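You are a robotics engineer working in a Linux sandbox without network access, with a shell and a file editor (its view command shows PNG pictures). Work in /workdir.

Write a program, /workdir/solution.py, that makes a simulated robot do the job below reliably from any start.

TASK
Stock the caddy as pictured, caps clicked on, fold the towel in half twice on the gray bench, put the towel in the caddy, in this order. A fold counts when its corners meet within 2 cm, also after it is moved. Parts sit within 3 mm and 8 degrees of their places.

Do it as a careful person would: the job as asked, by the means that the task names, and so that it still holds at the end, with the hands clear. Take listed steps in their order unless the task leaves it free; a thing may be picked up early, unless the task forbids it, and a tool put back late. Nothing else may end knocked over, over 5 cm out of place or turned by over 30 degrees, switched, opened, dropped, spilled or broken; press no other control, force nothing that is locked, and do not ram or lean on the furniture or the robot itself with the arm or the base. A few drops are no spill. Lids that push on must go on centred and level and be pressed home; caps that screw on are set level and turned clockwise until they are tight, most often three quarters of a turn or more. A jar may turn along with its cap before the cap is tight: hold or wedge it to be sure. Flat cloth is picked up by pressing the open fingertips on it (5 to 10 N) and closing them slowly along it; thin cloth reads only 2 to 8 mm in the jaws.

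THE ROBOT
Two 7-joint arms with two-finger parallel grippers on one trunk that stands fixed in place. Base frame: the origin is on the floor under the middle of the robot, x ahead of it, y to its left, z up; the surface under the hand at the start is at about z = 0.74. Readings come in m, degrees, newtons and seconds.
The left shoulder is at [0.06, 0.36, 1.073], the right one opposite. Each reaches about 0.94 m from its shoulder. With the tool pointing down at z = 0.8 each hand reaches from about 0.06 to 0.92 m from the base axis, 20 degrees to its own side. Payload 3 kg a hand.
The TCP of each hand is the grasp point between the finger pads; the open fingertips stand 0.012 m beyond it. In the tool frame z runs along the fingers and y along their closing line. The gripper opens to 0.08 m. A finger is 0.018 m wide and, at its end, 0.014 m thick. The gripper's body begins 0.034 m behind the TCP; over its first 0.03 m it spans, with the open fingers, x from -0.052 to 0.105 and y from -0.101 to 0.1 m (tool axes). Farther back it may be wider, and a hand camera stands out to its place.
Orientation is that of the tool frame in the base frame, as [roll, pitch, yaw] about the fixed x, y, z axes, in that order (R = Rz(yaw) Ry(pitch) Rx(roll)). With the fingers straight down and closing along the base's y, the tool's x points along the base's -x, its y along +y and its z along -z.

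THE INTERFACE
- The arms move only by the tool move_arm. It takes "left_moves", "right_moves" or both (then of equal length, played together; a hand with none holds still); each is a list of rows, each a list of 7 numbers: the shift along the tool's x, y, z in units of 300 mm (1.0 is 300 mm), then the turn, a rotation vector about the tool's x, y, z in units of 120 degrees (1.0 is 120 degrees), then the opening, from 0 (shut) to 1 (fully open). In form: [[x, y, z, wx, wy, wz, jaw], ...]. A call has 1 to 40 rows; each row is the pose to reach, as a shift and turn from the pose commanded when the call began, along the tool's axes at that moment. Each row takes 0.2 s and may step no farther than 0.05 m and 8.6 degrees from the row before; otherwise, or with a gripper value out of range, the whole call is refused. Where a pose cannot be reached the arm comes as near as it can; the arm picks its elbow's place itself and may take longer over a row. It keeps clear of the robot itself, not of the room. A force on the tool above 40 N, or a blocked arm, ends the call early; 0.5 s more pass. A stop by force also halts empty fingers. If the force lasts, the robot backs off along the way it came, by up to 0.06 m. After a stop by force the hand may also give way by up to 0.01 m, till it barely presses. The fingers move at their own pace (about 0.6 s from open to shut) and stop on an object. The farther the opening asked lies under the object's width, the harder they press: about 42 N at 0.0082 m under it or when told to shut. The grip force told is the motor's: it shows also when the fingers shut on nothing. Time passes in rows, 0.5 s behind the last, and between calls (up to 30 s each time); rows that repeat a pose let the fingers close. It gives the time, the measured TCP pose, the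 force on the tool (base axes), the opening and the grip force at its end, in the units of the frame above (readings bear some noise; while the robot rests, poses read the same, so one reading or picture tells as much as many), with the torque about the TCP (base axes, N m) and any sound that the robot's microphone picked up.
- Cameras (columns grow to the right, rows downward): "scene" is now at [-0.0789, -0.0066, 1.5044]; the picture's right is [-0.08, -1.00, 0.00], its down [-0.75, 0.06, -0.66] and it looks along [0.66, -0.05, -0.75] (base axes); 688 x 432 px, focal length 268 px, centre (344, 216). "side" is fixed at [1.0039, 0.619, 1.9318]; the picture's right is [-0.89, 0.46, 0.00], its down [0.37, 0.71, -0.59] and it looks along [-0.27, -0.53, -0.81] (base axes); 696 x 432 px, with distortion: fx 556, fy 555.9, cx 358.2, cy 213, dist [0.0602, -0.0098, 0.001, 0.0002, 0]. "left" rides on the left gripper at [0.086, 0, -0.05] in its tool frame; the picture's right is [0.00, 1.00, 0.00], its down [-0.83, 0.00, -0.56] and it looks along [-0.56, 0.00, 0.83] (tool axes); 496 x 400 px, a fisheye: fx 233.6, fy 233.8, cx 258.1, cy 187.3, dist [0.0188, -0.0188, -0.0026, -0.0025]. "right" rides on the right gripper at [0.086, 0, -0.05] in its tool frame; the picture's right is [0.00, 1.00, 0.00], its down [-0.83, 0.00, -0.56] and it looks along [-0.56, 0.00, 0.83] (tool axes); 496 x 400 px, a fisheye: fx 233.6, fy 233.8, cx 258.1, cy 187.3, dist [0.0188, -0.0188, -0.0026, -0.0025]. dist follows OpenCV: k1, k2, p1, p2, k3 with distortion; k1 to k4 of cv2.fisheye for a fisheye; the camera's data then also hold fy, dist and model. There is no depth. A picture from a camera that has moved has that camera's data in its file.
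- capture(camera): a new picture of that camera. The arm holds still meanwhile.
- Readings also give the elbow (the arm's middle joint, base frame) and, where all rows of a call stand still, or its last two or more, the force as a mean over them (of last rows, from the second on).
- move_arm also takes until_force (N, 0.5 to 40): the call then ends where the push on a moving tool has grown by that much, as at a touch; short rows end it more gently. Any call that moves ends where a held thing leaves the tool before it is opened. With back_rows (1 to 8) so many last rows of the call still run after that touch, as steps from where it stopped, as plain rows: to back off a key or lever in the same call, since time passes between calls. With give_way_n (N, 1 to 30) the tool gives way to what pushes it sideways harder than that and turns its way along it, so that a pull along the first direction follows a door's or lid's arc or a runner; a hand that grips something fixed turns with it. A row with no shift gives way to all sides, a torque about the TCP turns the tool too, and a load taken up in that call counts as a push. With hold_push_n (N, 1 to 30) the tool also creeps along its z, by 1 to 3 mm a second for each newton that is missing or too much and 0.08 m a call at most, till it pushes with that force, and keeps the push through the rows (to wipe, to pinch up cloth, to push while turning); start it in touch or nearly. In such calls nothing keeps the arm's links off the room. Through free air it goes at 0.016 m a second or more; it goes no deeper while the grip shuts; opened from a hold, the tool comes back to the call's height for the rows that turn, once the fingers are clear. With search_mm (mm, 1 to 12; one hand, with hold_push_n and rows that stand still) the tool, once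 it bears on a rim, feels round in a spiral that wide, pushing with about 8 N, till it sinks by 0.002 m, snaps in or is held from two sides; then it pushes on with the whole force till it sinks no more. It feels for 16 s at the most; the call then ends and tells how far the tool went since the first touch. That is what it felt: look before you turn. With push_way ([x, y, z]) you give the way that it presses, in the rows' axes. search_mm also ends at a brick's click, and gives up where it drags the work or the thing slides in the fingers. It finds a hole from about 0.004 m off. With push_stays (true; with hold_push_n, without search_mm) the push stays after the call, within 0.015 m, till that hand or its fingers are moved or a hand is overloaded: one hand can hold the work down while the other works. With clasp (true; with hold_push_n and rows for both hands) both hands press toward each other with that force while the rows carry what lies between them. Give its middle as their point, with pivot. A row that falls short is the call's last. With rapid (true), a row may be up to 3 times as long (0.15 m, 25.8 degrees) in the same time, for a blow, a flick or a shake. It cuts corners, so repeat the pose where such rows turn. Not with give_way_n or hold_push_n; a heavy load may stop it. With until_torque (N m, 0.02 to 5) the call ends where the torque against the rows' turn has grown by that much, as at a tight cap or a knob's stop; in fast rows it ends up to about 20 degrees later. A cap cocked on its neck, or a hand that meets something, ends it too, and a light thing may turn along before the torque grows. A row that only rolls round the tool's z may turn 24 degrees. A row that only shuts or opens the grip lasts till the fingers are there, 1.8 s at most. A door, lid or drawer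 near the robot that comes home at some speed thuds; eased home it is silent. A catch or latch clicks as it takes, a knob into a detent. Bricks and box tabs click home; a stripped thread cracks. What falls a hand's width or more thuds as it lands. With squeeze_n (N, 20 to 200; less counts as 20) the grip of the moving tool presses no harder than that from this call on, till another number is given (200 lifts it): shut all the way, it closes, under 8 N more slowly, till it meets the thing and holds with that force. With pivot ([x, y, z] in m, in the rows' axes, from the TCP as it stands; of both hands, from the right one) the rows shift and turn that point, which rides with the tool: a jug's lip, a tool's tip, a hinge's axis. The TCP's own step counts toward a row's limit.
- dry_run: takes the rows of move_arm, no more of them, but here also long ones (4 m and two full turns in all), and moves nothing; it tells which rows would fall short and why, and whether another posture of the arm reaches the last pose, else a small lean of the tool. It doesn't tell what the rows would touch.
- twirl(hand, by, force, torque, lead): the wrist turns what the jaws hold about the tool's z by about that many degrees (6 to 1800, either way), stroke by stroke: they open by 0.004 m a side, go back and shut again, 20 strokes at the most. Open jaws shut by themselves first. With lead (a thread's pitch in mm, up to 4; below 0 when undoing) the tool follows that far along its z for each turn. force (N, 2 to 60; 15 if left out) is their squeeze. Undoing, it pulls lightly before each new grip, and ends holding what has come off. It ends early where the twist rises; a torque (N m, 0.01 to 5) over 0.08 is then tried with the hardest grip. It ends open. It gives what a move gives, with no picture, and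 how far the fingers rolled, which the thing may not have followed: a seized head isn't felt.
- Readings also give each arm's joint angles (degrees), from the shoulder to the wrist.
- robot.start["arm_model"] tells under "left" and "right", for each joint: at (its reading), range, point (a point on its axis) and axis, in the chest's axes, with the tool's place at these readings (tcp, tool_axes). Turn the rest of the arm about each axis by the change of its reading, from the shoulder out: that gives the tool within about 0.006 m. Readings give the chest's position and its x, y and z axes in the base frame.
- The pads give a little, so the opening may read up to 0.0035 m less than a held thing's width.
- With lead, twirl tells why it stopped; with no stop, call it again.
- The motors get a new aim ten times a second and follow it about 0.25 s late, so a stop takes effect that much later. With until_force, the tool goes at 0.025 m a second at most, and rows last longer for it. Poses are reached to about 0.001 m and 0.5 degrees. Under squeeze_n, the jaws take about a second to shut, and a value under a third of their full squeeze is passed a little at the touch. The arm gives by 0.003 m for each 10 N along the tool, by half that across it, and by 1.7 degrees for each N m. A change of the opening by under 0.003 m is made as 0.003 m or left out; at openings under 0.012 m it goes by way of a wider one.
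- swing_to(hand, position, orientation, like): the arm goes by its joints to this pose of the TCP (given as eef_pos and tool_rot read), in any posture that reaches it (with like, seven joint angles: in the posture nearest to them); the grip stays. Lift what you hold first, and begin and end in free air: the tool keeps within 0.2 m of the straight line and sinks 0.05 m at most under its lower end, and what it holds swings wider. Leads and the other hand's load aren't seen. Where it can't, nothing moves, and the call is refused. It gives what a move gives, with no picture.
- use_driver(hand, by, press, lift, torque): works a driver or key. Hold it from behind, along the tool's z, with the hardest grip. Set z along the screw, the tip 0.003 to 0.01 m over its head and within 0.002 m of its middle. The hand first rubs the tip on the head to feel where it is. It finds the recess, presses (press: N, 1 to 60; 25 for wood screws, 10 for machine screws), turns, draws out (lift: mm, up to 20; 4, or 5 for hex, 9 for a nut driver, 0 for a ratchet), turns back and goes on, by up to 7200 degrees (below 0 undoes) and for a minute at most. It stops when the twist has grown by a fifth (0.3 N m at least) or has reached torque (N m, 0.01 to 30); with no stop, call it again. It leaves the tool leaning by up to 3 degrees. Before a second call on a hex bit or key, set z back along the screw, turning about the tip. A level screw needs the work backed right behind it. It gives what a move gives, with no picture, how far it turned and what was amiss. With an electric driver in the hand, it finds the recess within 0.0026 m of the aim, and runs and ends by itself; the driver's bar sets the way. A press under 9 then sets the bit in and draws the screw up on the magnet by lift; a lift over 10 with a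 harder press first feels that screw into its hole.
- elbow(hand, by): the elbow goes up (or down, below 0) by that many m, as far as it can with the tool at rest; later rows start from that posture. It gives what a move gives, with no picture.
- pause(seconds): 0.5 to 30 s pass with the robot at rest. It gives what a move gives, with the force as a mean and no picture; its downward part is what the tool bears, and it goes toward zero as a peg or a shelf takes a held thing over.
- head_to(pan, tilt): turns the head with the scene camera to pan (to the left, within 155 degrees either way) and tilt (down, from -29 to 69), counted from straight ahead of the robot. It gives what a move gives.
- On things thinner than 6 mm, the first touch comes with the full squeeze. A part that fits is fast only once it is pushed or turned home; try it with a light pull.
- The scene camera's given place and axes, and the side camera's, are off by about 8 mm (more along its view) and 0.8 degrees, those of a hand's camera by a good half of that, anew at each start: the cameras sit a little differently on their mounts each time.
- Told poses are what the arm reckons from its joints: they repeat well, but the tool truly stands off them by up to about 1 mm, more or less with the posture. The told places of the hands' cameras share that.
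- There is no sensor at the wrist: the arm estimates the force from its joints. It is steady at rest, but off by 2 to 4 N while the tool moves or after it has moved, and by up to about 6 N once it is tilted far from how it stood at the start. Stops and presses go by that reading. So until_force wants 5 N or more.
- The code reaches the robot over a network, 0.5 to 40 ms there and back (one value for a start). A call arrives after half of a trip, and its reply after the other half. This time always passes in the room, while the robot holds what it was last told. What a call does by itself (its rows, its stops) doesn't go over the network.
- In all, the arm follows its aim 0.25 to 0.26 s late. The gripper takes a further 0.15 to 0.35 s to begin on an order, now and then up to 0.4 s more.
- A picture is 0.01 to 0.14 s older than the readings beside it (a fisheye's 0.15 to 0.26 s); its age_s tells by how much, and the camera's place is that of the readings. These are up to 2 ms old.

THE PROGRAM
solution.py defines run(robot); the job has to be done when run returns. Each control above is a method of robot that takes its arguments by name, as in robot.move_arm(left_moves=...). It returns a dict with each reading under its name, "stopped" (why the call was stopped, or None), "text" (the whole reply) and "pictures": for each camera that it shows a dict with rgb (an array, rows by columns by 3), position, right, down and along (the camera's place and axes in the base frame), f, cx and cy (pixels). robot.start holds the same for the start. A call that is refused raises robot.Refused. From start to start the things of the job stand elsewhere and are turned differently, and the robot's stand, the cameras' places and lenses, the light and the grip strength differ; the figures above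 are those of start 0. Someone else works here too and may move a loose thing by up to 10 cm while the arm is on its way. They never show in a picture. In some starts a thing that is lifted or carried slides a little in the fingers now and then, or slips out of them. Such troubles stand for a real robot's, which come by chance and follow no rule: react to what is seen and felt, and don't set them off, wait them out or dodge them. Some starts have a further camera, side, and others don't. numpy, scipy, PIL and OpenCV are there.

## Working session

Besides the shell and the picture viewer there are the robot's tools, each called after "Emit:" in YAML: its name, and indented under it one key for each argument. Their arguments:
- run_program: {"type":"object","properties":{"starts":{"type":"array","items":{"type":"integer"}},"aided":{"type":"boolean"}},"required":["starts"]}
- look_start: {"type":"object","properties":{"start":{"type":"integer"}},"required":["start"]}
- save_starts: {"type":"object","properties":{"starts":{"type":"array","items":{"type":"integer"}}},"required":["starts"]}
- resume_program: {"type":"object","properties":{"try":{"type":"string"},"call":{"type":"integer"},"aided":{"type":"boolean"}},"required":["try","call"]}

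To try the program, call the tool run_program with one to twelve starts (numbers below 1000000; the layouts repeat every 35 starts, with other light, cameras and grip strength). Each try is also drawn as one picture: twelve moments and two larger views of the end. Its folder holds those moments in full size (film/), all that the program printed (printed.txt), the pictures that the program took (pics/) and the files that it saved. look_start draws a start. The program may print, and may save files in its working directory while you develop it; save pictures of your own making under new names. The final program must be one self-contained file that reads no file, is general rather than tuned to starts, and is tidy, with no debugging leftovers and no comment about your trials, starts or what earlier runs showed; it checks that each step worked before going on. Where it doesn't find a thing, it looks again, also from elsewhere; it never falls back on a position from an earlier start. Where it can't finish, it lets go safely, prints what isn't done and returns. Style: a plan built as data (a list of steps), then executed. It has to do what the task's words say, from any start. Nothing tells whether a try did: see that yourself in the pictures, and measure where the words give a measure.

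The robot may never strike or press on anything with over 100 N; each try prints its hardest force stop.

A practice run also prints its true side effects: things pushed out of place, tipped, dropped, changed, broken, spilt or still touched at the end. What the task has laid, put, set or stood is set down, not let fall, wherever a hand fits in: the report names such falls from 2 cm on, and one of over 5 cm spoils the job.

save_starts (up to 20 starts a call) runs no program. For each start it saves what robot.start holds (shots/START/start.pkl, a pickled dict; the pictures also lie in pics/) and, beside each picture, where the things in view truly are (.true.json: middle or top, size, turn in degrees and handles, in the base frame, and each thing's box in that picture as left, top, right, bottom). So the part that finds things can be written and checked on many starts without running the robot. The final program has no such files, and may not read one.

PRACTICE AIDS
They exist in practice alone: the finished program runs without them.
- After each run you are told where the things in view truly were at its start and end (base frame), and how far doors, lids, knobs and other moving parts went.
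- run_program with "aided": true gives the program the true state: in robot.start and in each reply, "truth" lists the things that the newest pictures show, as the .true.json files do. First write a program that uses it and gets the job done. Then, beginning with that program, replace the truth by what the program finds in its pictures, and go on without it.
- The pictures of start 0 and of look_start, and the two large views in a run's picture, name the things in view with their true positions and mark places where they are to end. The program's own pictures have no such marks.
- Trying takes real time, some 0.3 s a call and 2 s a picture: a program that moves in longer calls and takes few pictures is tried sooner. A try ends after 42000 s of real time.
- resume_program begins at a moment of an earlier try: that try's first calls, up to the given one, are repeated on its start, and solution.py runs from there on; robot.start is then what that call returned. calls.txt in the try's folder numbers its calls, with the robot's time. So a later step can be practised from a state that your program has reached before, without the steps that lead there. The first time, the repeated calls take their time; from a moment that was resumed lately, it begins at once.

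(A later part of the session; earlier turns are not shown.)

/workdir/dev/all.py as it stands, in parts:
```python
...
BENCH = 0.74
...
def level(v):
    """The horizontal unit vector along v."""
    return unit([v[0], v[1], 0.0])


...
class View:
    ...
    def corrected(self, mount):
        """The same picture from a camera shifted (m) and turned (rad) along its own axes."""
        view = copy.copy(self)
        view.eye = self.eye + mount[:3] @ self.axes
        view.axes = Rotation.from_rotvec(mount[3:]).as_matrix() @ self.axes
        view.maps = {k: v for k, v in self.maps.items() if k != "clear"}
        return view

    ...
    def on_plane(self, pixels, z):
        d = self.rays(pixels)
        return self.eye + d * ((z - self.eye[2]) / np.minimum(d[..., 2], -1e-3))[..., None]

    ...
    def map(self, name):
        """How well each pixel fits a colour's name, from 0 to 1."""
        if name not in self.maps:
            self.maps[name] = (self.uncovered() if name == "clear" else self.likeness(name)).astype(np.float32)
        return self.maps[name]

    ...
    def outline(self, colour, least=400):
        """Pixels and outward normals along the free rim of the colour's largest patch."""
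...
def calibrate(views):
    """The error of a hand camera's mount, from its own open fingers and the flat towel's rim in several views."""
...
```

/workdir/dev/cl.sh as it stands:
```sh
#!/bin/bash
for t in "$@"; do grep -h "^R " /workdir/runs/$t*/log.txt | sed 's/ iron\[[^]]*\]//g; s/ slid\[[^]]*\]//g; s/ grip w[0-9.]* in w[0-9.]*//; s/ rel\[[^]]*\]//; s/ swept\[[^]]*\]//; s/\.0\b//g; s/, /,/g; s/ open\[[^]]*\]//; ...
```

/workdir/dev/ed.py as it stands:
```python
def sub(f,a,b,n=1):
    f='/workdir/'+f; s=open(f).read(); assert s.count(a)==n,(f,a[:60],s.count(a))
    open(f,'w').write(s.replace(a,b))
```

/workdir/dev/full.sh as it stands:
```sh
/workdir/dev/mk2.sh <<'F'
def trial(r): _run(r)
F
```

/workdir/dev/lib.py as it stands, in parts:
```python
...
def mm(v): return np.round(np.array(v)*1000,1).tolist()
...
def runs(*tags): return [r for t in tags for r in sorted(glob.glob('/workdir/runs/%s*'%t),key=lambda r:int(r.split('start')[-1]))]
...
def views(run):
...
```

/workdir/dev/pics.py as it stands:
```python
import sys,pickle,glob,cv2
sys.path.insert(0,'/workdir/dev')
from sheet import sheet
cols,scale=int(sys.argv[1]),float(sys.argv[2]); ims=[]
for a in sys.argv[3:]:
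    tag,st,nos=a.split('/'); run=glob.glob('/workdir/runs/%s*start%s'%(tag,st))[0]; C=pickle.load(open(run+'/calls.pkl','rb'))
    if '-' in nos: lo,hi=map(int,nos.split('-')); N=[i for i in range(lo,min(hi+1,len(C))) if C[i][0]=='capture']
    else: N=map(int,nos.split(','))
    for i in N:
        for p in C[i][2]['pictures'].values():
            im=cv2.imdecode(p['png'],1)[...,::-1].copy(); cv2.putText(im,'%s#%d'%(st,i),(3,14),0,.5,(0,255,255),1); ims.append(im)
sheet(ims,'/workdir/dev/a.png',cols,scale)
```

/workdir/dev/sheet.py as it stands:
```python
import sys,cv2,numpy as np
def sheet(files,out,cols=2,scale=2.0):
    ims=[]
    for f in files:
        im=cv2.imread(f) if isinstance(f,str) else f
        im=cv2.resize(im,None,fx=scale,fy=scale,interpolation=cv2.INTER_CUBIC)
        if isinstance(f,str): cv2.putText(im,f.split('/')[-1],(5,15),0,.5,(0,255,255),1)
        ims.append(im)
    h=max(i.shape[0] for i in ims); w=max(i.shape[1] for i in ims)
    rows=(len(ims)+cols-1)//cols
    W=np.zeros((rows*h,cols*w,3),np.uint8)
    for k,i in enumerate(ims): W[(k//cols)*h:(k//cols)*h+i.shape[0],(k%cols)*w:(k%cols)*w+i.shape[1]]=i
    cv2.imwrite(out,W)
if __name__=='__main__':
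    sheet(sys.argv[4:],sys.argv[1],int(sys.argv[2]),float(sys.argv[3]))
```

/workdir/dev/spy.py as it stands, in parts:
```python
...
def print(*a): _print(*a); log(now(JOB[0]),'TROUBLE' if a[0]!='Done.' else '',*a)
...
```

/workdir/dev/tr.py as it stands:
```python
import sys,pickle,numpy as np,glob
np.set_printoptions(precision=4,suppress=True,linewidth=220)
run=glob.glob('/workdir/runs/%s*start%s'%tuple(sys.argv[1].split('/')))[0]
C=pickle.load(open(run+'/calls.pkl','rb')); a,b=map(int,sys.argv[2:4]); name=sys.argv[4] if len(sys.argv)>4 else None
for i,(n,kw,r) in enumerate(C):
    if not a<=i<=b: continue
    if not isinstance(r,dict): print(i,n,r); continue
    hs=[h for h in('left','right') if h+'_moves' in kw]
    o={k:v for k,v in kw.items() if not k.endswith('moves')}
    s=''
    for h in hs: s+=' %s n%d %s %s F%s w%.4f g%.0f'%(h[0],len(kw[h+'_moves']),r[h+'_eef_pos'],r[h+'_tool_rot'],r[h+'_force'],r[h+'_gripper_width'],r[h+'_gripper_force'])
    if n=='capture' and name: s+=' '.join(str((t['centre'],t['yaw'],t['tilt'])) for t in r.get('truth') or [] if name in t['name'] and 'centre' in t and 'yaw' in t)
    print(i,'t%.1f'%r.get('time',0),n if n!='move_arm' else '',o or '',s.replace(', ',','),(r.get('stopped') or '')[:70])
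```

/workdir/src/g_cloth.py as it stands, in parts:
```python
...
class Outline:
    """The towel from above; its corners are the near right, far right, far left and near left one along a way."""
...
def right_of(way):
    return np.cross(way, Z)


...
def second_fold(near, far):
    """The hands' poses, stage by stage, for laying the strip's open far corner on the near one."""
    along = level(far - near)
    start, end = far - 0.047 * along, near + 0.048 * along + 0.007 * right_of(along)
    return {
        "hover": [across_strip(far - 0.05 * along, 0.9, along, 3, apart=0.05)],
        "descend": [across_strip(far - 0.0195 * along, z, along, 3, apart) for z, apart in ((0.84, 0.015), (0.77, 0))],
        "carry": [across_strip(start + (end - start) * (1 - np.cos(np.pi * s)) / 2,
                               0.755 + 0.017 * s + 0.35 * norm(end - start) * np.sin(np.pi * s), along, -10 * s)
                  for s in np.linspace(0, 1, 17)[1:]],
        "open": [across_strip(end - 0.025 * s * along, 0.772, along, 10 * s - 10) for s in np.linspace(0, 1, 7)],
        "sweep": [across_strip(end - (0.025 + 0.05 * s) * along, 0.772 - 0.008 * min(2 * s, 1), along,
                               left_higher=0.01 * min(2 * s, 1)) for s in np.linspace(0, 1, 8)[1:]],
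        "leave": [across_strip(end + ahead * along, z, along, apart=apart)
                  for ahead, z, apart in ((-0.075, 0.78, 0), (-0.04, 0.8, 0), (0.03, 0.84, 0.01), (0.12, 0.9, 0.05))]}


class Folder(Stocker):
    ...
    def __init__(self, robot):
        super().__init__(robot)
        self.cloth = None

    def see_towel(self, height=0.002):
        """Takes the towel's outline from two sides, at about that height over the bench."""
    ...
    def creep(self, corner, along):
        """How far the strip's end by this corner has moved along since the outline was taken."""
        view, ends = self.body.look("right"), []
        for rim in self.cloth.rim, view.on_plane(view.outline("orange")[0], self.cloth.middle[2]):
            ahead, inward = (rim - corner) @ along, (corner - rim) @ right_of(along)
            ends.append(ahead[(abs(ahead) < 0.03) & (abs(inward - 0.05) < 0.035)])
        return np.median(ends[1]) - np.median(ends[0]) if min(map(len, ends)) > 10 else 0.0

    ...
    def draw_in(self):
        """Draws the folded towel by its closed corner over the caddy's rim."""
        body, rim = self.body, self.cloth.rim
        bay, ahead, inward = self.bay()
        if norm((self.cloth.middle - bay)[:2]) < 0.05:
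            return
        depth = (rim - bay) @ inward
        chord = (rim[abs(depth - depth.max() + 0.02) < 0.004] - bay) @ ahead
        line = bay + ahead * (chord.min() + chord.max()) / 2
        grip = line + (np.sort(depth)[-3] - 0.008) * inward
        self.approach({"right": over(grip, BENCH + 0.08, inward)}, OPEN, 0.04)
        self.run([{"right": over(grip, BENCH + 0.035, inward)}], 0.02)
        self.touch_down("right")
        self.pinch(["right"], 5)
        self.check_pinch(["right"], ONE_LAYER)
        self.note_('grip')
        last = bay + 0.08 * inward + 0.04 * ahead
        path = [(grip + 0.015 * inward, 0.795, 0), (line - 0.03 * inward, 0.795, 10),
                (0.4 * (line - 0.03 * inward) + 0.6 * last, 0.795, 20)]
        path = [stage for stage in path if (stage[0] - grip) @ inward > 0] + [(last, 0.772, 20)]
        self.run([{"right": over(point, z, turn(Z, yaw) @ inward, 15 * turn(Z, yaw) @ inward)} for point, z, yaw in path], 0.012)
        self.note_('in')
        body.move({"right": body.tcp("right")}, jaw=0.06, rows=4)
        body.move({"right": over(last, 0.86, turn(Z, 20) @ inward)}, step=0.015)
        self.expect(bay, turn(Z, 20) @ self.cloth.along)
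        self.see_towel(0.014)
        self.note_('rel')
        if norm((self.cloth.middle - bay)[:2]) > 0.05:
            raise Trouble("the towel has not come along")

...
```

```bash
cd /workdir && python3 - <<'E'
exec(open('/workdir/dev/ed.py').read())
sub('src/g_cloth.py',"near + 0.048 * along","near + 0.054 * along",1)
sub('src/g_cloth.py',"        self.cloth = None\n","        self.cloth = None\n        self.bites = itertools.count(0.012, 0.007)\n",1)
sub('src/g_cloth.py',"(np.sort(depth)[-3] - 0.008) * inward","(np.sort(depth)[-3] - next(self.bites)) * inward",1)
sub('src/g_cloth.py','''by its closed corner over the caddy's rim."""''','''by its closed corner over the caddy's rim; each new try takes more of the corner."""''',1)
E
python3 - <<'E'
exec(open('/workdir/dev/lib.py').read())
ims=[]
for run in runs('060'):
    V,C=views(run)
    k=[i for i,c in enumerate(C) if c[1].get('hold_push_n')==10 and 'left_moves' in c[1] and 'squeeze_n' in c[1]][-1]
    mount=calibrate([v for v in V if v.hand=='right'][:6])
    V=[v.corrected(mount) for v in V if v.hand=='right']
    mid=[v for v in V if v.no>k and v.tool[2,3]>.8][0]; pre=[v for v in V if v.no<k and abs(v.tool[2,3]-.96)<.02][-2:]
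    rim=np.vstack([v.on_plane(v.outline('orange')[0],BENCH+.004) for v in pre]); O=Outline(rim,X); near,far=O.corners[:2]; along=level(far-near)
    T=lambda v:np.array([t for t in v.truth if t['name']=='towel'][0]['own_corners'])
    A,B=T(pre[-1]),T(mid); s=''
    now=mid.on_plane(mid.outline('orange')[0],BENCH+.004)
    for lo,hi in((.006,.02),(.01,.035),(.035,.06),(.06,.1)):
        e=[]
        for r in rim,now:
            a,b=(r-near)@along,(near-r)@right_of(along); e.append(np.median(a[(abs(a)<.03)&(b>lo)&(b<hi)]))
        s+=' %5.1f/%5.1f'%(e[0]*1000,e[1]*1000)
    print(run[-7:],'true c1,c2 before',mm((A[1:3]-near)@along),'mid',mm((B[1:3]-near)@along),s)
E
```

```text
_start2 true c1,c2 before [8.8, -0.7] mid [6.8, -1.9]   -1.0/ -3.2  -0.8/ -3.1   0.1/ -2.6   0.6/ -2.6
_start4 true c1,c2 before [11.3, 0.2] mid [7.8, -2.2]   -1.2/ -3.3  -1.0/ -3.1   0.1/ -2.2   0.2/ -2.1
_start5 true c1,c2 before [8.4, -1.8] mid [5.5, -3.7]   -0.8/ -4.1  -0.7/ -3.9   0.5/ -3.0   1.3/ -2.9
_start6 true c1,c2 before [7.0, -1.1] mid [8.8, 0.1]   -1.0/ -2.5  -1.0/ -3.5  -0.4/ -4.7  -0.3/ -7.5
_start9 true c1,c2 before [9.8, -1.2] mid [5.2, -3.9]   -1.2/ -5.2  -1.1/ -5.1  -0.1/ -4.4   0.5/ -4.1
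start10 true c1,c2 before [10.9, -1.0] mid [5.9, -3.9]   -1.4/ -5.9  -1.3/ -5.7  -0.0/ -4.8   0.5/ -4.2
start11 true c1,c2 before [8.4, -1.3] mid [5.0, -4.7]   -0.7/ -5.2  -0.7/ -5.0   0.3/ -3.9   0.9/ -3.8
start14 true c1,c2 before [7.2, -1.6] mid [5.6, -2.9]   -0.8/ -3.3  -0.7/ -3.4   0.3/ -3.0   0.8/ -3.3
start15 true c1,c2 before [10.4, -0.8] mid [4.1, -5.8]   -1.3/ -6.9  -1.1/ -6.8   0.0/ -5.9   0.9/ -5.7
start16 true c1,c2 before [10.8, -1.5] mid [5.0, -5.5]   -1.0/ -6.3  -0.9/ -6.3   0.2/ -5.3   1.1/ -4.6
start17 true c1,c2 before [10.1, -1.2] mid [6.6, -3.8]   -1.0/ -4.9  -1.0/ -4.8  -0.1/ -3.9   0.6/ -3.4
start20 true c1,c2 before [11.5, 0.0] mid [8.3, -1.1]   -0.9/ -2.2  -0.7/ -2.1   0.5/ -1.3   1.2/ -0.8
```

```bash
cd /workdir && python3 - <<'E'
exec(open('/workdir/dev/ed.py').read())
sub('src/g_cloth.py',"(abs(inward - 0.05) < 0.035)","(abs(inward - 0.02) < 0.015)",1)
sub('src/g_cloth.py',"if min(map(len, ends)) > 10 else","if min(map(len, ends)) > 5 else",1)
E
dev/full.sh
```

```text
(no output)
```

Emit:
run_program:
  starts: [1076,1077,1081,1051,1057,1068,1069,1071,1079,1080,1082,1083]
  aided: true

```text
start 1076: the program ran to its end; ended at 648 s after 352 calls; force stops 0; side effects: none; picture: runs/061_start1076/film.png
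truly, at the start (base frame, m): polish bottle middle [0.627, 0.08, 0.795], turned -104.0 degrees; cleaner bottle middle [0.459, 0.068, 0.795], turned 175.0 degrees; red buffing block middle [0.561, 0.128, 0.782], turned 100.0 degrees; blue buffing block middle [0.449, -0.031, 0.753], turned -163.0 degrees; black bottle cap middle [0.595, 0.022, 0.76], turned -41.0 degrees; black bottle cap middle [0.389, 0.118, 0.753], turned 79.0 degrees; towel middle [0.567, -0.22, 0.741], its own corners [[0.394, -0.042, 0.741], [0.392, -0.383, 0.741], [0.733, -0.393, 0.741], [0.734, -0.049, 0.741]], 100% lying open; gray bench top [0.747, -0.22, 0.74], turned 90.0 degrees; caddy top [0.581, -0.55, 0.746], turned -90.0 degrees; caddy middle [0.552, -0.55, 0.752], turned -90.0 degrees; care goods board middle [0.527, 0.1, 0.746], turned -90.0 degrees
truly, at the end (base frame, m): polish bottle middle [0.43, -0.462, 0.789], turned -89.0 degrees; cleaner bottle middle [0.428, -0.519, 0.789], turned -90.0 degrees; red buffing block middle [0.429, -0.58, 0.776], turned 90.0 degrees; blue buffing block middle [0.429, -0.638, 0.776], turned -90.0 degrees; black bottle cap middle [0.43, -0.462, 0.83], turned -166.0 degrees; black bottle cap middle [0.428, -0.519, 0.83], turned 106.0 degrees; towel middle [0.58, -0.552, 0.751], its own corners [[0.501, -0.481, 0.758], [0.496, -0.477, 0.747], [0.495, -0.469, 0.748], [0.508, -0.47, 0.754]], 27% lying open; gray bench top [0.747, -0.22, 0.74], turned 90.0 degrees; caddy top [0.581, -0.55, 0.746], turned -90.0 degrees; caddy middle [0.552, -0.55, 0.752], turned -90.0 degrees
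Done.

start 1077: the program ran to its end; ended at 812 s after 449 calls; force stops 0; side effects: none; picture: runs/061_start1077/film.png
truly, at the start (base frame, m): polish bottle middle [0.42, 0.078, 0.795], turned -152.0 degrees; cleaner bottle middle [0.573, 0.035, 0.795], turned -142.0 degrees; red buffing block middle [0.67, 0.059, 0.752], turned -92.0 degrees; blue buffing block middle [0.56, 0.142, 0.782], turned 55.0 degrees; black bottle cap middle [0.621, 0.159, 0.76], turned -16.0 degrees; black bottle cap middle [0.429, 0.206, 0.753], turned -176.0 degrees; towel middle [0.567, -0.22, 0.741], its own corners [[0.393, -0.041, 0.741], [0.392, -0.383, 0.741], [0.733, -0.393, 0.741], [0.734, -0.049, 0.741]], 100% lying open; gray bench top [0.747, -0.22, 0.74], turned 90.0 degrees; caddy top [0.581, -0.55, 0.746], turned -90.0 degrees; care goods board middle [0.515, 0.103, 0.746], turned -95.0 degrees; caddy middle [0.552, -0.55, 0.752], turned -90.0 degrees
truly, at the end (base frame, m): polish bottle middle [0.429, -0.462, 0.789], turned -89.0 degrees; cleaner bottle middle [0.43, -0.521, 0.789], turned -91.0 degrees; red buffing block middle [0.43, -0.581, 0.776], turned -90.0 degrees; blue buffing block middle [0.43, -0.638, 0.776], turned 90.0 degrees; black bottle cap middle [0.429, -0.462, 0.83], turned 78.0 degrees; black bottle cap middle [0.43, -0.521, 0.83], turned -155.0 degrees; towel middle [0.582, -0.55, 0.751], its own corners [[0.505, -0.474, 0.763], [0.5, -0.476, 0.747], [0.501, -0.467, 0.748], [0.499, -0.466, 0.75]], 27% lying open; gray bench top [0.747, -0.22, 0.74], turned 90.0 degrees; caddy top [0.581, -0.55, 0.746], turned -90.0 degrees; caddy middle [0.552, -0.55, 0.752], turned -90.0 degrees
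cap the cleaner bottle: the second cap is not in the grip
stock the red block: the red block is not in the grip
Done.

start 1081: the program ran to its end; ended at 626 s after 345 calls; force stops 1, the hardest at 40 N; side effects: none; picture: runs/061_start1081/film.png
truly, at the start (base frame, m): polish bottle middle [0.561, 0.162, 0.795], turned 77.0 degrees; cleaner bottle middle [0.659, 0.056, 0.758], turned 90.0 degrees; red buffing block middle [0.367, 0.042, 0.782], turned -5.0 degrees; blue buffing block middle [0.481, 0.033, 0.782], turned 56.0 degrees; black bottle cap middle [0.429, 0.106, 0.76], turned 62.0 degrees; black bottle cap middle [0.611, 0.13, 0.748], turned 163.0 degrees; towel middle [0.517, -0.22, 0.741], its own corners [[0.343, -0.041, 0.741], [0.342, -0.383, 0.741], [0.683, -0.393, 0.741], [0.684, -0.049, 0.741]], 100% lying open; gray bench top [0.697, -0.22, 0.74], turned 90.0 degrees; caddy top [0.531, -0.55, 0.746], turned -90.0 degrees; caddy middle [0.502, -0.55, 0.752], turned -90.0 degrees; care goods board middle [0.477, 0.1, 0.746], turned -90.0 degrees; care kit leaflet middle [0.874, -0.349, 0.873], turned -91.0 degrees; towel tub middle [0.553, 0.277, 0.77], turned -88.0 degrees
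truly, at the end (base frame, m): polish bottle middle [0.379, -0.462, 0.789], turned -91.0 degrees; cleaner bottle middle [0.38, -0.52, 0.789], turned -90.0 degrees; red buffing block middle [0.38, -0.581, 0.776], turned -90.0 degrees; blue buffing block middle [0.38, -0.638, 0.776], turned 90.0 degrees; black bottle cap middle [0.379, -0.462, 0.83], turned 14.0 degrees; black bottle cap middle [0.38, -0.52, 0.83], turned 174.0 degrees; towel middle [0.53, -0.551, 0.751], its own corners [[0.446, -0.478, 0.759], [0.446, -0.477, 0.747], [0.447, -0.469, 0.748], [0.454, -0.469, 0.751]], 27% lying open; gray bench top [0.697, -0.22, 0.74], turned 90.0 degrees; caddy top [0.531, -0.55, 0.746], turned -90.0 degrees; caddy middle [0.502, -0.55, 0.752], turned -90.0 degrees; towel tub middle [0.553, 0.277, 0.77], turned -88.0 degrees; care kit leaflet middle [0.874, -0.349, 0.873], turned -91.0 degrees
Done.

start 1051: the program ran to its end; ended at 697 s after 384 calls; force stops 2, the hardest at 44 N; side effects: none; picture: runs/061_start1051/film.png
truly, at the start (base frame, m): polish bottle middle [0.592, 0.138, 0.795], turned 46.0 degrees; cleaner bottle middle [0.669, 0.043, 0.758], turned 89.0 degrees; red buffing block middle [0.495, -0.033, 0.753], turned -175.0 degrees; blue buffing block middle [0.418, -0.041, 0.754], turned -171.0 degrees; black bottle cap middle [0.343, 0.1, 0.748], turned 22.0 degrees; black bottle cap middle [0.503, 0.06, 0.76], turned 71.0 degrees; towel middle [0.517, -0.221, 0.741], its own corners [[0.344, -0.043, 0.741], [0.342, -0.383, 0.741], [0.683, -0.393, 0.741], [0.684, -0.049, 0.741]], 100% lying open; gray bench top [0.697, -0.22, 0.74], turned 90.0 degrees; caddy top [0.531, -0.55, 0.746], turned -90.0 degrees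; care goods board middle [0.477, 0.1, 0.746], turned -90.0 degrees; caddy middle [0.502, -0.55, 0.752], turned -90.0 degrees; towel tub middle [0.65, 0.283, 0.77], turned -81.0 degrees
truly, at the end (base frame, m): polish bottle middle [0.379, -0.462, 0.789], turned -91.0 degrees; cleaner bottle middle [0.379, -0.521, 0.789], turned -90.0 degrees; red buffing block middle [0.379, -0.581, 0.776], turned 90.0 degrees; blue buffing block middle [0.379, -0.637, 0.776], turned -90.0 degrees; black bottle cap middle [0.379, -0.521, 0.83], turned -117.0 degrees; black bottle cap middle [0.379, -0.462, 0.83], turned -7.0 degrees; towel middle [0.529, -0.553, 0.751], its own corners [[0.453, -0.477, 0.756], [0.448, -0.464, 0.747], [0.449, -0.463, 0.748], [0.459, -0.473, 0.75]], 28% lying open; gray bench top [0.697, -0.22, 0.74], turned 90.0 degrees; caddy top [0.531, -0.55, 0.746], turned -90.0 degrees; caddy middle [0.502, -0.55, 0.752], turned -90.0 degrees; care kit leaflet middle [0.884, -0.354, 0.873], turned -69.0 degrees
Done.

start 1057: the program ran to its end; ended at 662 s after 374 calls; force stops 0; side effects: none; picture: runs/061_start1057/film.png
truly, at the start (base frame, m): polish bottle middle [0.765, 0.229, 0.758], turned -84.0 degrees; cleaner bottle middle [0.506, 0.042, 0.759], turned -174.0 degrees; red buffing block middle [0.547, 0.279, 0.782], turned -12.0 degrees; blue buffing block middle [0.692, 0.15, 0.782], turned 30.0 degrees; black bottle cap middle [0.529, 0.202, 0.76], turned 133.0 degrees; black bottle cap middle [0.478, 0.325, 0.748], turned 108.0 degrees; towel middle [0.617, -0.12, 0.741], its own corners [[0.443, 0.059, 0.741], [0.442, -0.283, 0.741], [0.783, -0.293, 0.741], [0.784, 0.051, 0.741]], 100% lying open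; gray bench top [0.797, -0.12, 0.74], turned 90.0 degrees; caddy top [0.631, -0.45, 0.746], turned -90.0 degrees; caddy middle [0.602, -0.45, 0.752], turned -90.0 degrees; care goods board middle [0.583, 0.205, 0.746], turned -84.0 degrees
truly, at the end (base frame, m): polish bottle middle [0.48, -0.362, 0.789], turned -88.0 degrees; cleaner bottle middle [0.48, -0.42, 0.789], turned -90.0 degrees; red buffing block middle [0.479, -0.48, 0.776], turned 90.0 degrees; blue buffing block middle [0.48, -0.538, 0.776], turned 90.0 degrees; black bottle cap middle [0.48, -0.362, 0.83], turned 103.0 degrees; black bottle cap middle [0.48, -0.42, 0.83], turned -174.0 degrees; towel middle [0.63, -0.451, 0.751], its own corners [[0.548, -0.374, 0.757], [0.552, -0.371, 0.747], [0.551, -0.365, 0.749], [0.551, -0.37, 0.751]], 26% lying open; gray bench top [0.797, -0.12, 0.74], turned 90.0 degrees; caddy top [0.631, -0.45, 0.746], turned -90.0 degrees; caddy middle [0.602, -0.45, 0.752], turned -90.0 degrees
Done.

start 1068: the program ran to its end; ended at 855 s after 483 calls; force stops 0; side effects: none; picture: runs/061_start1068/film.png
truly, at the start (base frame, m): polish bottle middle [0.623, 0.257, 0.758], turned -90.0 degrees; cleaner bottle middle [0.372, 0.037, 0.759], turned -179.0 degrees; red buffing block middle [0.459, 0.216, 0.782], turned 16.0 degrees; blue buffing block middle [0.432, 0.277, 0.782], turned 131.0 degrees; black bottle cap middle [0.29, 0.211, 0.753], turned 88.0 degrees; black bottle cap middle [0.505, 0.168, 0.76], turned 138.0 degrees; towel middle [0.467, -0.12, 0.741], its own corners [[0.293, 0.059, 0.741], [0.292, -0.283, 0.741], [0.633, -0.293, 0.741], [0.634, 0.051, 0.741]], 100% lying open; gray bench top [0.647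, -0.12, 0.74], turned 90.0 degrees; caddy top [0.481, -0.45, 0.746], turned -90.0 degrees; caddy middle [0.452, -0.45, 0.752], turned -90.0 degrees; care goods board middle [0.427, 0.2, 0.746], turned -90.0 degrees; towel tub middle [0.653, 0.407, 0.77], turned -87.0 degrees; care kit leaflet middle [0.834, -0.194, 0.873], turned -97.0 degrees
truly, at the end (base frame, m): polish bottle middle [0.329, -0.363, 0.789], turned -91.0 degrees; cleaner bottle middle [0.33, -0.42, 0.789], turned -89.0 degrees; red buffing block middle [0.329, -0.48, 0.776], turned -90.0 degrees; blue buffing block middle [0.33, -0.538, 0.776], turned 90.0 degrees; black bottle cap middle [0.33, -0.42, 0.83], turned -109.0 degrees; black bottle cap middle [0.329, -0.363, 0.83], turned -19.0 degrees; towel middle [0.483, -0.455, 0.752], its own corners [[0.398, -0.378, 0.758], [0.405, -0.382, 0.747], [0.407, -0.374, 0.748], [0.406, -0.365, 0.75]], 27% lying open; gray bench top [0.647, -0.12, 0.74], turned 90.0 degrees; caddy top [0.481, -0.45, 0.746], turned -90.0 degrees; caddy middle [0.452, -0.45, 0.752], turned -90.0 degrees; towel tub middle [0.653, 0.407, 0.77], turned -87.0 degrees; care goods board middle [0.427, 0.2, 0.746], turned -90.0 degrees
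cap the cleaner bottle: the second cap is not in the grip
Done.

start 1069: the program ran to its end; ended at 726 s after 405 calls; force stops 0; side effects: none; picture: runs/061_start1069/film.png
truly, at the start (base frame, m): polish bottle middle [0.458, 0.134, 0.795], turned 104.0 degrees; cleaner bottle middle [0.646, 0.091, 0.795], turned 28.0 degrees; red buffing block middle [0.539, 0.216, 0.752], turned -174.0 degrees; blue buffing block middle [0.566, 0.066, 0.782], turned -96.0 degrees; black bottle cap middle [0.412, 0.087, 0.76], turned 22.0 degrees; black bottle cap middle [0.451, 0.054, 0.76], turned 113.0 degrees; towel middle [0.567, -0.22, 0.741], its own corners [[0.393, -0.041, 0.741], [0.392, -0.383, 0.741], [0.733, -0.393, 0.741], [0.734, -0.049, 0.741]], 100% lying open; gray bench top [0.747, -0.22, 0.74], turned 90.0 degrees; caddy top [0.581, -0.55, 0.746], turned -90.0 degrees; caddy middle [0.552, -0.55, 0.752], turned -90.0 degrees; care goods board middle [0.525, 0.078, 0.746], turned -71.0 degrees; care kit leaflet middle [0.924, -0.201, 0.873], turned -82.0 degrees; towel tub middle [0.746, 0.298, 0.77], turned -98.0 degrees
truly, at the end (base frame, m): polish bottle middle [0.43, -0.462, 0.789], turned -89.0 degrees; cleaner bottle middle [0.43, -0.52, 0.789], turned -91.0 degrees; red buffing block middle [0.429, -0.58, 0.776], turned 90.0 degrees; blue buffing block middle [0.429, -0.639, 0.776], turned -90.0 degrees; black bottle cap middle [0.43, -0.52, 0.83], turned -1.0 degrees; black bottle cap middle [0.43, -0.462, 0.83], turned -9.0 degrees; towel middle [0.583, -0.548, 0.751], its own corners [[0.5, -0.472, 0.76], [0.504, -0.467, 0.747], [0.505, -0.462, 0.749], [0.508, -0.466, 0.751]], 27% lying open; gray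 bench top [0.747, -0.22, 0.74], turned 90.0 degrees; caddy top [0.581, -0.55, 0.746], turned -90.0 degrees; caddy middle [0.552, -0.55, 0.752], turned -90.0 degrees
stock the blue block: the blue block is not in the grip
Done.

start 1071: the program ran to its end; ended at 751 s after 426 calls; force stops 2, the hardest at 41 N; side effects: none; picture: runs/061_start1071/film.png
truly, at the start (base frame, m): polish bottle middle [0.456, 0.285, 0.795], turned -171.0 degrees; cleaner bottle middle [0.526, 0.227, 0.795], turned -155.0 degrees; red buffing block middle [0.635, 0.286, 0.752], turned 112.0 degrees; blue buffing block middle [0.41, 0.26, 0.782], turned 111.0 degrees; black bottle cap middle [0.555, 0.343, 0.76], turned 122.0 degrees; black bottle cap middle [0.38, 0.314, 0.76], turned 120.0 degrees; towel middle [0.517, -0.071, 0.741], its own corners [[0.343, 0.109, 0.741], [0.342, -0.233, 0.741], [0.683, -0.243, 0.741], [0.684, 0.1, 0.741]], 100% lying open; gray bench top [0.697, -0.07, 0.74], turned 90.0 degrees; caddy top [0.531, -0.4, 0.746], turned -90.0 degrees; care goods board middle [0.472, 0.258, 0.746], turned -81.0 degrees; caddy middle [0.502, -0.4, 0.752], turned -90.0 degrees; care kit leaflet middle [0.855, -0.105, 0.873], turned -97.0 degrees; towel tub middle [0.767, 0.415, 0.77], turned -107.0 degrees
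truly, at the end (base frame, m): polish bottle middle [0.379, -0.312, 0.789], turned -91.0 degrees; cleaner bottle middle [0.379, -0.37, 0.789], turned -89.0 degrees; red buffing block middle [0.379, -0.429, 0.776], turned -90.0 degrees; blue buffing block middle [0.379, -0.487, 0.776], turned 90.0 degrees; black bottle cap middle [0.379, -0.312, 0.83], turned -68.0 degrees; black bottle cap middle [0.379, -0.37, 0.83], turned 56.0 degrees; towel middle [0.53, -0.401, 0.751], its own corners [[0.451, -0.324, 0.758], [0.448, -0.321, 0.747], [0.45, -0.315, 0.747], [0.455, -0.321, 0.751]], 27% lying open; gray bench top [0.697, -0.07, 0.74], turned 90.0 degrees; caddy top [0.531, -0.4, 0.746], turned -90.0 degrees; caddy middle [0.502, -0.4, 0.752], turned -90.0 degrees; care goods board middle [0.472, 0.258, 0.746], turned -81.0 degrees
stock the red block: the red block is not in the grip
Done.

start 1079: the program ran to its end; ended at 727 s after 420 calls; force stops 0; side effects: none; picture: runs/061_start1079/film.png
truly, at the start (base frame, m): polish bottle middle [0.689, 0.29, 0.795], turned -120.0 degrees; cleaner bottle middle [0.53, 0.092, 0.759], turned 3.0 degrees; red buffing block middle [0.797, 0.329, 0.76], turned -94.0 degrees; blue buffing block middle [0.531, 0.269, 0.782], turned -130.0 degrees; black bottle cap middle [0.529, 0.323, 0.76], turned -173.0 degrees; black bottle cap middle [0.68, 0.189, 0.76], turned -102.0 degrees; towel middle [0.667, -0.071, 0.741], its own corners [[0.493, 0.109, 0.741], [0.492, -0.233, 0.741], [0.833, -0.243, 0.741], [0.834, 0.1, 0.741]], 100% lying open; gray bench top [0.847, -0.07, 0.74], turned 90.0 degrees; caddy top [0.681, -0.4, 0.746], turned -90.0 degrees; caddy middle [0.652, -0.4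, 0.752], turned -90.0 degrees; care goods board middle [0.631, 0.262, 0.746], turned -86.0 degrees
truly, at the end (base frame, m): polish bottle middle [0.53, -0.312, 0.789], turned -88.0 degrees; cleaner bottle middle [0.53, -0.37, 0.789], turned -90.0 degrees; red buffing block middle [0.529, -0.43, 0.776], turned -90.0 degrees; blue buffing block middle [0.53, -0.489, 0.776], turned -90.0 degrees; black bottle cap middle [0.53, -0.37, 0.83], turned 172.0 degrees; black bottle cap middle [0.53, -0.312, 0.83], turned 144.0 degrees; towel middle [0.679, -0.406, 0.752], its own corners [[0.594, -0.335, 0.76], [0.593, -0.339, 0.747], [0.592, -0.33, 0.748], [0.597, -0.32, 0.75]], 27% lying open; gray bench top [0.847, -0.07, 0.74], turned 90.0 degrees; caddy top [0.681, -0.4, 0.746], turned -90.0 degrees; caddy middle [0.652, -0.4, 0.752], turned -90.0 degrees; care kit leaflet middle [1.022, -0.18, 0.873], turned -108.0 degrees
Done.

start 1080: the program ran to its end; ended at 851 s after 448 calls; force stops 2, the hardest at 40 N; side effects: none; picture: runs/061_start1080/film.png
truly, at the start (base frame, m): polish bottle middle [0.417, 0.251, 0.795], turned 153.0 degrees; cleaner bottle middle [0.603, 0.097, 0.759], turned 4.0 degrees; red buffing block middle [0.533, 0.208, 0.782], turned 168.0 degrees; blue buffing block middle [0.55, 0.32, 0.782], turned -158.0 degrees; black bottle cap middle [0.411, 0.142, 0.748], turned 169.0 degrees; black bottle cap middle [0.399, 0.344, 0.748], turned -92.0 degrees; towel middle [0.517, -0.071, 0.741], its own corners [[0.343, 0.109, 0.741], [0.341, -0.235, 0.741], [0.683, -0.243, 0.741], [0.683, 0.1, 0.741]], 100% lying open; gray bench top [0.697, -0.07, 0.74], turned 90.0 degrees; caddy top [0.531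, -0.4, 0.746], turned -90.0 degrees; caddy middle [0.502, -0.4, 0.752], turned -90.0 degrees; care goods board middle [0.485, 0.253, 0.746], turned -89.0 degrees; care kit leaflet middle [0.846, -0.159, 0.873], turned -71.0 degrees; towel tub middle [0.684, 0.446, 0.77], turned -100.0 degrees
truly, at the end (base frame, m): polish bottle middle [0.38, -0.312, 0.789], turned -91.0 degrees; cleaner bottle middle [0.379, -0.369, 0.789], turned -90.0 degrees; red buffing block middle [0.38, -0.429, 0.776], turned 90.0 degrees; blue buffing block middle [0.38, -0.488, 0.776], turned -90.0 degrees; black bottle cap middle [0.38, -0.312, 0.83], turned 14.0 degrees; black bottle cap middle [0.379, -0.369, 0.83], turned 179.0 degrees; towel middle [0.532, -0.4, 0.751], its own corners [[0.447, -0.32, 0.753], [0.461, -0.313, 0.747], [0.464, -0.31, 0.748], [0.455, -0.316, 0.755]], 27% lying open; gray bench top [0.697, -0.07, 0.74], turned 90.0 degrees; caddy top [0.531, -0.4, 0.746], turned -90.0 degrees; caddy middle [0.502, -0.4, 0.752], turned -90.0 degrees; care goods board middle [0.485, 0.253, 0.746], turned -89.0 degrees; towel tub middle [0.684, 0.446, 0.77], turned -100.0 degrees; care kit leaflet middle [0.87, -0.153, 0.873], turned -76.0 degrees
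fold it in half again: stopped in row 6 (right hand): the force on the tool passed its limit at 40 N (the readings are from after the stop); the commanded pose is now the measured one
fold it in half again: stopped in row 7 (right hand): the force on the tool passed its limit at 40 N (the readings are from after the stop); the commanded pose is now the measured one
Done.

start 1082: the program ran to its end; ended at 712 s after 389 calls; force stops 1, the hardest at 40 N; side effects: none; picture: runs/061_start1082/film.png
truly, at the start (base frame, m): polish bottle middle [0.428, 0.132, 0.795], turned 167.0 degrees; cleaner bottle middle [0.586, 0.048, 0.758], turned -104.0 degrees; red buffing block middle [0.44, 0.239, 0.76], turned -104.0 degrees; blue buffing block middle [0.359, 0.14, 0.782], turned -153.0 degrees; black bottle cap middle [0.301, 0.176, 0.754], turned -78.0 degrees; black bottle cap middle [0.459, 0.005, 0.754], turned 8.0 degrees; towel middle [0.467, -0.22, 0.741], its own corners [[0.293, -0.041, 0.741], [0.292, -0.383, 0.741], [0.633, -0.393, 0.741], [0.634, -0.049, 0.741]], 100% lying open; gray bench top [0.647, -0.22, 0.74], turned 90.0 degrees; caddy top [0.481, -0.55, 0.746], turned -90.0 degrees; caddy middle [0.452, -0.55, 0.752], turned -90.0 degrees; care goods board middle [0.419, 0.109, 0.746], turned -104.0 degrees; towel tub middle [0.71, 0.244, 0.77], turned -114.0 degrees; care kit leaflet middle [0.826, -0.329, 0.873], turned -104.0 degrees
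truly, at the end (base frame, m): polish bottle middle [0.329, -0.461, 0.789], turned -90.0 degrees; cleaner bottle middle [0.33, -0.519, 0.789], turned -90.0 degrees; red buffing block middle [0.33, -0.579, 0.776], turned -90.0 degrees; blue buffing block middle [0.33, -0.638, 0.776], turned -90.0 degrees; black bottle cap middle [0.33, -0.519, 0.83], turned 54.0 degrees; black bottle cap middle [0.329, -0.461, 0.83], turned -47.0 degrees; towel middle [0.481, -0.552, 0.752], its own corners [[0.4, -0.478, 0.762], [0.401, -0.477, 0.747], [0.4, -0.468, 0.749], [0.398, -0.468, 0.757]], 26% lying open; gray bench top [0.647, -0.22, 0.74], turned 90.0 degrees; caddy top [0.481, -0.549, 0.746], turned -90.0 degrees; caddy middle [0.452, -0.549, 0.752], turned -90.0 degrees; care kit leaflet middle [0.826, -0.329, 0.873], turned -104.0 degrees
Done.

start 1083: the program ran to its end; ended at 785 s after 418 calls; force stops 0; side effects: none; picture: runs/061_start1083/film.png
truly, at the start (base frame, m): polish bottle middle [0.624, 0.256, 0.758], turned -86.0 degrees; cleaner bottle middle [0.551, 0.19, 0.795], turned -6.0 degrees; red buffing block middle [0.392, 0.28, 0.782], turned 66.0 degrees; blue buffing block middle [0.459, 0.187, 0.782], turned 35.0 degrees; black bottle cap middle [0.323, 0.325, 0.76], turned -134.0 degrees; black bottle cap middle [0.503, 0.253, 0.76], turned 178.0 degrees; towel middle [0.467, -0.071, 0.741], its own corners [[0.293, 0.109, 0.741], [0.292, -0.233, 0.741], [0.633, -0.243, 0.741], [0.634, 0.1, 0.741]], 100% lying open; gray bench top [0.647, -0.07, 0.74], turned 90.0 degrees; caddy top [0.481, -0.4, 0.746], turned -90.0 degrees; care goods board middle [0.429, 0.254, 0.746], turned -87.0 degrees; caddy middle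 [0.452, -0.4, 0.752], turned -90.0 degrees; towel tub middle [0.56, 0.431, 0.77], turned -92.0 degrees; care kit leaflet middle [0.79, -0.052, 0.873], turned -79.0 degrees
truly, at the end (base frame, m): polish bottle middle [0.329, -0.312, 0.789], turned -89.0 degrees; cleaner bottle middle [0.329, -0.369, 0.789], turned -91.0 degrees; red buffing block middle [0.329, -0.431, 0.776], turned 90.0 degrees; blue buffing block middle [0.33, -0.488, 0.776], turned -90.0 degrees; black bottle cap middle [0.329, -0.369, 0.83], turned 126.0 degrees; black bottle cap middle [0.329, -0.312, 0.83], turned -176.0 degrees; towel middle [0.482, -0.399, 0.751], its own corners [[0.399, -0.32, 0.758], [0.404, -0.323, 0.747], [0.405, -0.316, 0.748], [0.404, -0.316, 0.752]], 26% lying open; gray bench top [0.647, -0.07, 0.74], turned 90.0 degrees; caddy top [0.481, -0.4, 0.746], turned -90.0 degrees; caddy middle [0.452, -0.4, 0.752], turned -90.0 degrees; towel tub middle [0.56, 0.431, 0.77], turned -92.0 degrees; care goods board middle [0.429, 0.254, 0.746], turned -87.0 degrees
stock the polish bottle: something is in the way to the polish bottle
Done.
```

```bash
cd /workdir && dev/cl.sh 061; grep -h "^R " runs/061*/log.txt | grep -o "grip w[0-9.]* in w[0-9.]*" | sed 's/grip w//; s/ in w/>/' | tr '\n' ' '; echo; grep -H "limit at\|REFUSED\|leant\|out of reach\|blocked" runs/061*/log.txt | sed 's/runs.061_start//; s/.log.txt//; s/(the readings.*//' | cut -c1-170; grep -H -B3 "in the way" runs/061*/log.txt | cut -d: -f2- | cut -c1-200
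```

```text
R 1051 strip[-60,100]@30 f1[-8,-1 -6,2] [b4,2 w10.4,4.1] creep-6 b-4,3 b-4,3 flap[-0,7 -5,-1 -8,2 z10,4 M12] END[13,-5 9,-11 -1,-1 z9,3 M17]
R 1057 strip[-20,60]@10 f1[-8,-2 -10,5] [b4,2 w3.6,4.1] creep-4 b-3,2 b-4,2 flap[-5,8 -9,7 -9,5 z9,4 M13] END[3,4 -1,1 -6,1 z10,4 M12]
R 1068 strip[-10,60]@5 f1[-9,3 -12,5] [b3,2 w10.7,3.8] creep-7 b-7,3 b-7,2 flap[-12,8 -19,4 -10,4 z11,4 M20] END[-4,7 -17,-1 -8,-2 z11,3 M17]
R 1069 strip[-30,60]@20 f1[-8,-3 -8,4] [b6,0 w9.6,5] creep-8 b-6,-0 b-6,-0 flap[-1,12 -7,5 -9,4 z11,4 M17] END[5,4 -1,-4 -5,-1 z13,4 M16]
R 1071 strip[-50,20]@25 f1[-9,-1 -11,-1] [b6,3 w7.8,3.6] creep-2 b-1,3 b-1,3 flap[-9,0 -12,-2 -10,-0 z11,5 M14] END[3,-3 -0,-7 -6,-2 z11,4 M14]
R 1076 strip[-40,20]@20 f1[-7,3 -10,6] [b3,0 w8.9,5] creep-6 b-6,1 b-5,1 flap[-8,11 -13,5 -9,6 z11,5 M17] END[4,-5 -7,-12 -8,1 z11,7 M17]
R 1077 strip[-20,100]@10 f1[-9,2 -10,5] [b6,4 w9.2,4] creep1 b2,4 b2,5 flap[-12,2 -14,6 -11,3 z15,3 M19] END[-2,-5 -10,1 -9,-1 z16,3 M17]
R 1079 strip[-70,20]@10 f1[-9,2 -9,5] [b2,5 w6,3.6] creep-6 b-6,8 b-6,8 flap[-12,1 -21,-0 -9,7 z12,3 M21] END[-4,-1 -19,-4 -9,1 z13,3 M20]
R 1080 strip[-40,20]@20 f1[-12,-0 -8,1] [b2,-2 w7.3,3.9] creep1 b1,-1 b1,-1 flap[-13,9 -10,9 -8,-1 z9,7 M18] END[8,13 3,6 -3,-3 z6,8 M20]
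R 1081 strip[-10,60]@5 f1[-8,-1 -10,2] [b3,1 w9.2,4.2] creep-6 b-5,2 b-5,2 flap[-4,4 -10,-4 -9,3 z10,4 M11] END[1,0 -8,-8 -8,-1 z12,4 M14]
R 1082 strip[10,100]@15 f1[-7,1 -9,7] [b4,2 w7.2,7.8] creep-5 b-5,4 b-5,4 flap[-8,6 -14,9 -10,6 z13,9 M19] END[1,1 -9,3 -9,1 z15,10 M16]
R 1083 strip[-60,20]@25 f1[-8,-0 -10,2] [b3,4 w7.7,5.5] creep-3 b-3,4 b-3,4 flap[-8,6 -10,2 -8,1 z10,5 M14] END[-3,5 -7,0 -7,-1 z11,5 M12]
3.0>3.0 2.6>2.6 2.8>2.8 3.6>3.6 3.1>2.9 3.7>3.6 3.2>3.2 2.6>2.4 3.1>3.1 3.9>3.9 3.0>3.0 4.0>4.0 
1051:  #132 t216 move_arm heard: snap | stopped in row 3 (right hand): the force on the tool passed its limit at 44 N 
1051:  #350 t652 move_arm stopped in row 1 (right hand): the force on the tool passed its limit at 40 N 
1068:  #174 t302 move_arm right hand out of reach, approached as far as the arm can: row 16 (row 16: the arm would meet the other arm; short by 0.036 m and 2.0 degrees)
1071:  #144 t235 move_arm heard: snap | stopped in row 6 (right hand): the force on the tool passed its limit at 41 N 
1071:  #392 t705 move_arm stopped in row 12 (right hand): the force on the tool passed its limit at 40 N 
1080:  #320 t612 move_arm stopped in row 6 (right hand): the force on the tool passed its limit at 40 N 
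1080:#320 t612 TROUBLE fold it in half again: stopped in row 6 (right hand): the force on the tool passed its limit at 40 N 
1080:  #336 t643 move_arm stopped in row 7 (right hand): the force on the tool passed its limit at 40 N 
1080:#336 t643 TROUBLE fold it in half again: stopped in row 7 (right hand): the force on the tool passed its limit at 40 N 
1080:  #337 t645 move_arm left hand out of reach, approached as far as the arm can: row 6 (row 6: the arm would meet the other arm; short by 0.007 m and 0.0 degrees)
1081:  #311 t577 move_arm stopped in row 6 (right hand): the force on the tool passed its limit at 40 N 
1082:  #355 t668 move_arm stopped in row 7 (right hand): the force on the tool passed its limit at 40 N 
runs/061_start1083/log.txt-#54 t79 PLAN polish bottle right set_down lean 16>5 goal tilt 90 open 22 at [-5.8, -1.5, -30.5]
runs/061_start1083/log.txt-    #60 pick q0.87 d[-2.6,0.7,-0.0] 0.6° polish bottle e[-0.7,0.6,-0.0] t90/90
 TOUCH; 
#63 t104 TROUBLE stock the polish bottle: something is in the way to the polish bottle
```

```bash
cd /workdir && python3 dev/tr.py 061/1080 312 323 | cut -c1-250; python3 dev/tr.py 061/1080 334 340 | cut -c1-250;  grep -h "^R " runs/061_start1080/log.txt; grep "towel \[" runs/061_start1080/log.txt; python3 dev/tr.py 061/1083 58 63 polish| cut -c1-250; python3 dev/pics.py 3 0.8 061/1080/314,329,332,335,346 061/1083/60
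```

```text
312 t593.6 pause {'seconds': 0.5}  
313 t0.0 capture {'camera': 'right'}  
314 t597.9    r n18 [0.3802,-0.5014,1.0484] [180.0,0.3,-119.8] F[-1.2,-0.1,0.6] w0.0801 g0 
315 t603.4 swing_to {'hand': 'right', 'position': [0.38, -0.5, 1.05], 'like': [-23.64983522584232, -34.652593124307536, 7.834920621093122e-05, 155.0224789058833, -0.0015725334148033439, 59.62990129269709, -83.65752026181987], 'orientation': [-180.0, 
316 t604.2    r n1 [0.38,-0.5,1.0497] [179.9,0.0,-119.7] F[-1.4,-0.3,0.2] w0.0801 g0 
317 t608.5    l n17 [0.576,0.1032,0.8994] [-176.8,17.8,111.8] F[0.7,-1.1,-2.8] w0.0577 g0 r n17 [0.6532,-0.0781,0.8998] [176.9,-0.3,-69.1] F[-2.1,0.9,0.1] w0.0580 g0 
318 t609.6 pause {'seconds': 0.5}  
319 t0.0 capture {'camera': 'right'}  
320 t611.7    l n7 [0.619,0.0748,0.8119] [-176.9,18.2,111.3] F[0.1,-1.5,-1.2] w0.0577 g0 r n7 [0.6675,-0.028,0.8137] [177.0,0.2,-69.1] F[-0.1,-0.2,-0.2] w0.0580 g0 stopped in row 6 (right hand): the force on the tool passed its limit 
321 t613.2    l n5 [0.6186,0.0747,0.9303] [-176.9,18.2,111.3] F[1.9,-1.3,-2.0] w0.0577 g0 
322 t614.8    r n5 [0.6672,-0.0285,0.9302] [177.0,0.2,-69.1] F[0.3,0.4,0.0] w0.0580 g0 
323 t619.1    l n17 [0.3801,0.5004,1.0507] [-179.8,-0.1,119.9] F[0.9,-1.0,0.5] w0.0796 g0 
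334 t640.5 pause {'seconds': 0.5}  
335 t0.0 capture {'camera': 'right'}  
336 t643.1    l n7 [0.6211,0.0675,0.7749] [-176.7,17.6,111.1] F[1.1,-1.8,-0.7] w0.0577 g0 r n7 [0.6636,-0.0207,0.7753] [177.3,0.2,-69.1] F[-0.6,0.1,0.3] w0.0580 g0 stopped in row 7 (right hand): the force on the tool passed its limit 
337 t644.8    l n7 [0.6212,0.0673,0.9011] [-176.7,17.6,111.1] F[0.5,-0.4,-1.3] w0.0577 g0 
338 t647.1    r n7 [0.6632,-0.02,0.9296] [177.2,0.2,-69.2] F[0.1,1.0,-0.7] w0.0580 g0 
339 t648.0    l n2 [0.6209,0.0676,0.93] [-176.7,17.6,111.1] F[0.4,-1.1,-1.0] w0.0577 g0 
340 t648.8    r n1 [0.6631,-0.0198,0.9297] [177.2,0.2,-69.1] F[-0.1,1.1,-0.4] w0.0580 g0 
R 1080 strip[-40.0, 20.0]@20 f1[-12,-0 -8,1] pinch[b2,-2 w7.3,3.9] creep1 mid[b1,-1 w4.4,2.6] held[b1,-1 w4.4,2.6] open[b1,-1 93,-7 0,11 -8,0 z26,17 M104] swept[b1,-1 23,14 -3,11 -8,0 z11,15 M35] iron[9,14 -5,11 -9,-0 z4,13 M23] iron[2,17 -9,9 -8,-1 z5,10 M21] flap[-13,9 -10,9 -8,-1 z9,7 M18] slid[-4,17 -6,10 -8,1 z9,9 M19] slid[-4,16 -6,11 -8,1 z9,9 M18] grip w3.1 in w3.1 rel[5,19 1,10 -3,-3 z5,5 M23] END[8,13 3,6 -3,-3 z6,8 M20]
#250 t444   towel [339.9, 341.4, 339.8, 341.1] misfit 11 dir -2 0,1 -2,0 -1,-1 0,-2
#265 t480   towel [339.6, 329.6, 339.8, 341.5] misfit 15 dir -3 2,1 -1,1 -2,-1 0,-2
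#276 t505   towel [340.7, 327.1, 340.4, 341.0] misfit 20 dir -1 0,2 -1,2 -1,-1 1,-1
#289 t540   towel [340.2, 332.2, 339.2, 340.6] misfit 12 dir -1 1,2 -1,1 -2,-1 1,-2
#313 t594   towel [346.9, 165.8, 346.6, 169.6] misfit 12 dir 20 1,1 -4,1
#329 t629   towel [347.1, 163.2, 346.3, 167.8] misfit 12 dir 20 1,2 -4,2
#347 t663   towel [347.1, 165.0, 346.3, 167.0] misfit 12 dir 20 1,1 -4,1
#373 t713   towel [164.4, 163.0, 160.4, 179.3] misfit 12 dir 21 -0,-2
#397 t773   towel [164.6, 167.1, 160.7, 184.1] misfit 16 dir -146 1,1
#408 t794   towel [164.7, 168.3, 159.8, 184.0] misfit 16 dir -135 -0,0
#423 t828   towel [156.2, 172.0, 153.4, 173.8] misfit 19 dir -118 -0,5
#434 t851   towel [156.3, 167.3, 156.0, 181.9] misfit 16 dir -94 -0,-1
58 t97.0    r n23 [0.5926,0.2248,0.8634] [-164.6,-4.8,2.4] F[-0.4,0.6,1.8] w0.0580 g0 
59 t98.0 pause {'seconds': 0.5}  
60 t0.0 capture {'camera': 'right'} ([0.624,0.256,0.758],-86.0,90) 
61 t99.1    r n2 [0.5883,0.2356,0.8261] [-165.1,-4.7,3.3] F[1.0,-0.2,1.2] w0.0580 g0 
62 t102.5  {'until_force': 9}  r n3 [0.5929,0.2524,0.7643] [-164.8,-5.2,3.3] F[-0.4,-0.6,2.8] w0.0580 g0 stopped in row 3 (right hand): the force on the tool changed by as muc
63 t103.6    r n3 [0.5865,0.2257,0.8597] [-165.0,-5.0,3.7] F[1.5,0.6,0.7] w0.0580 g0 
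```

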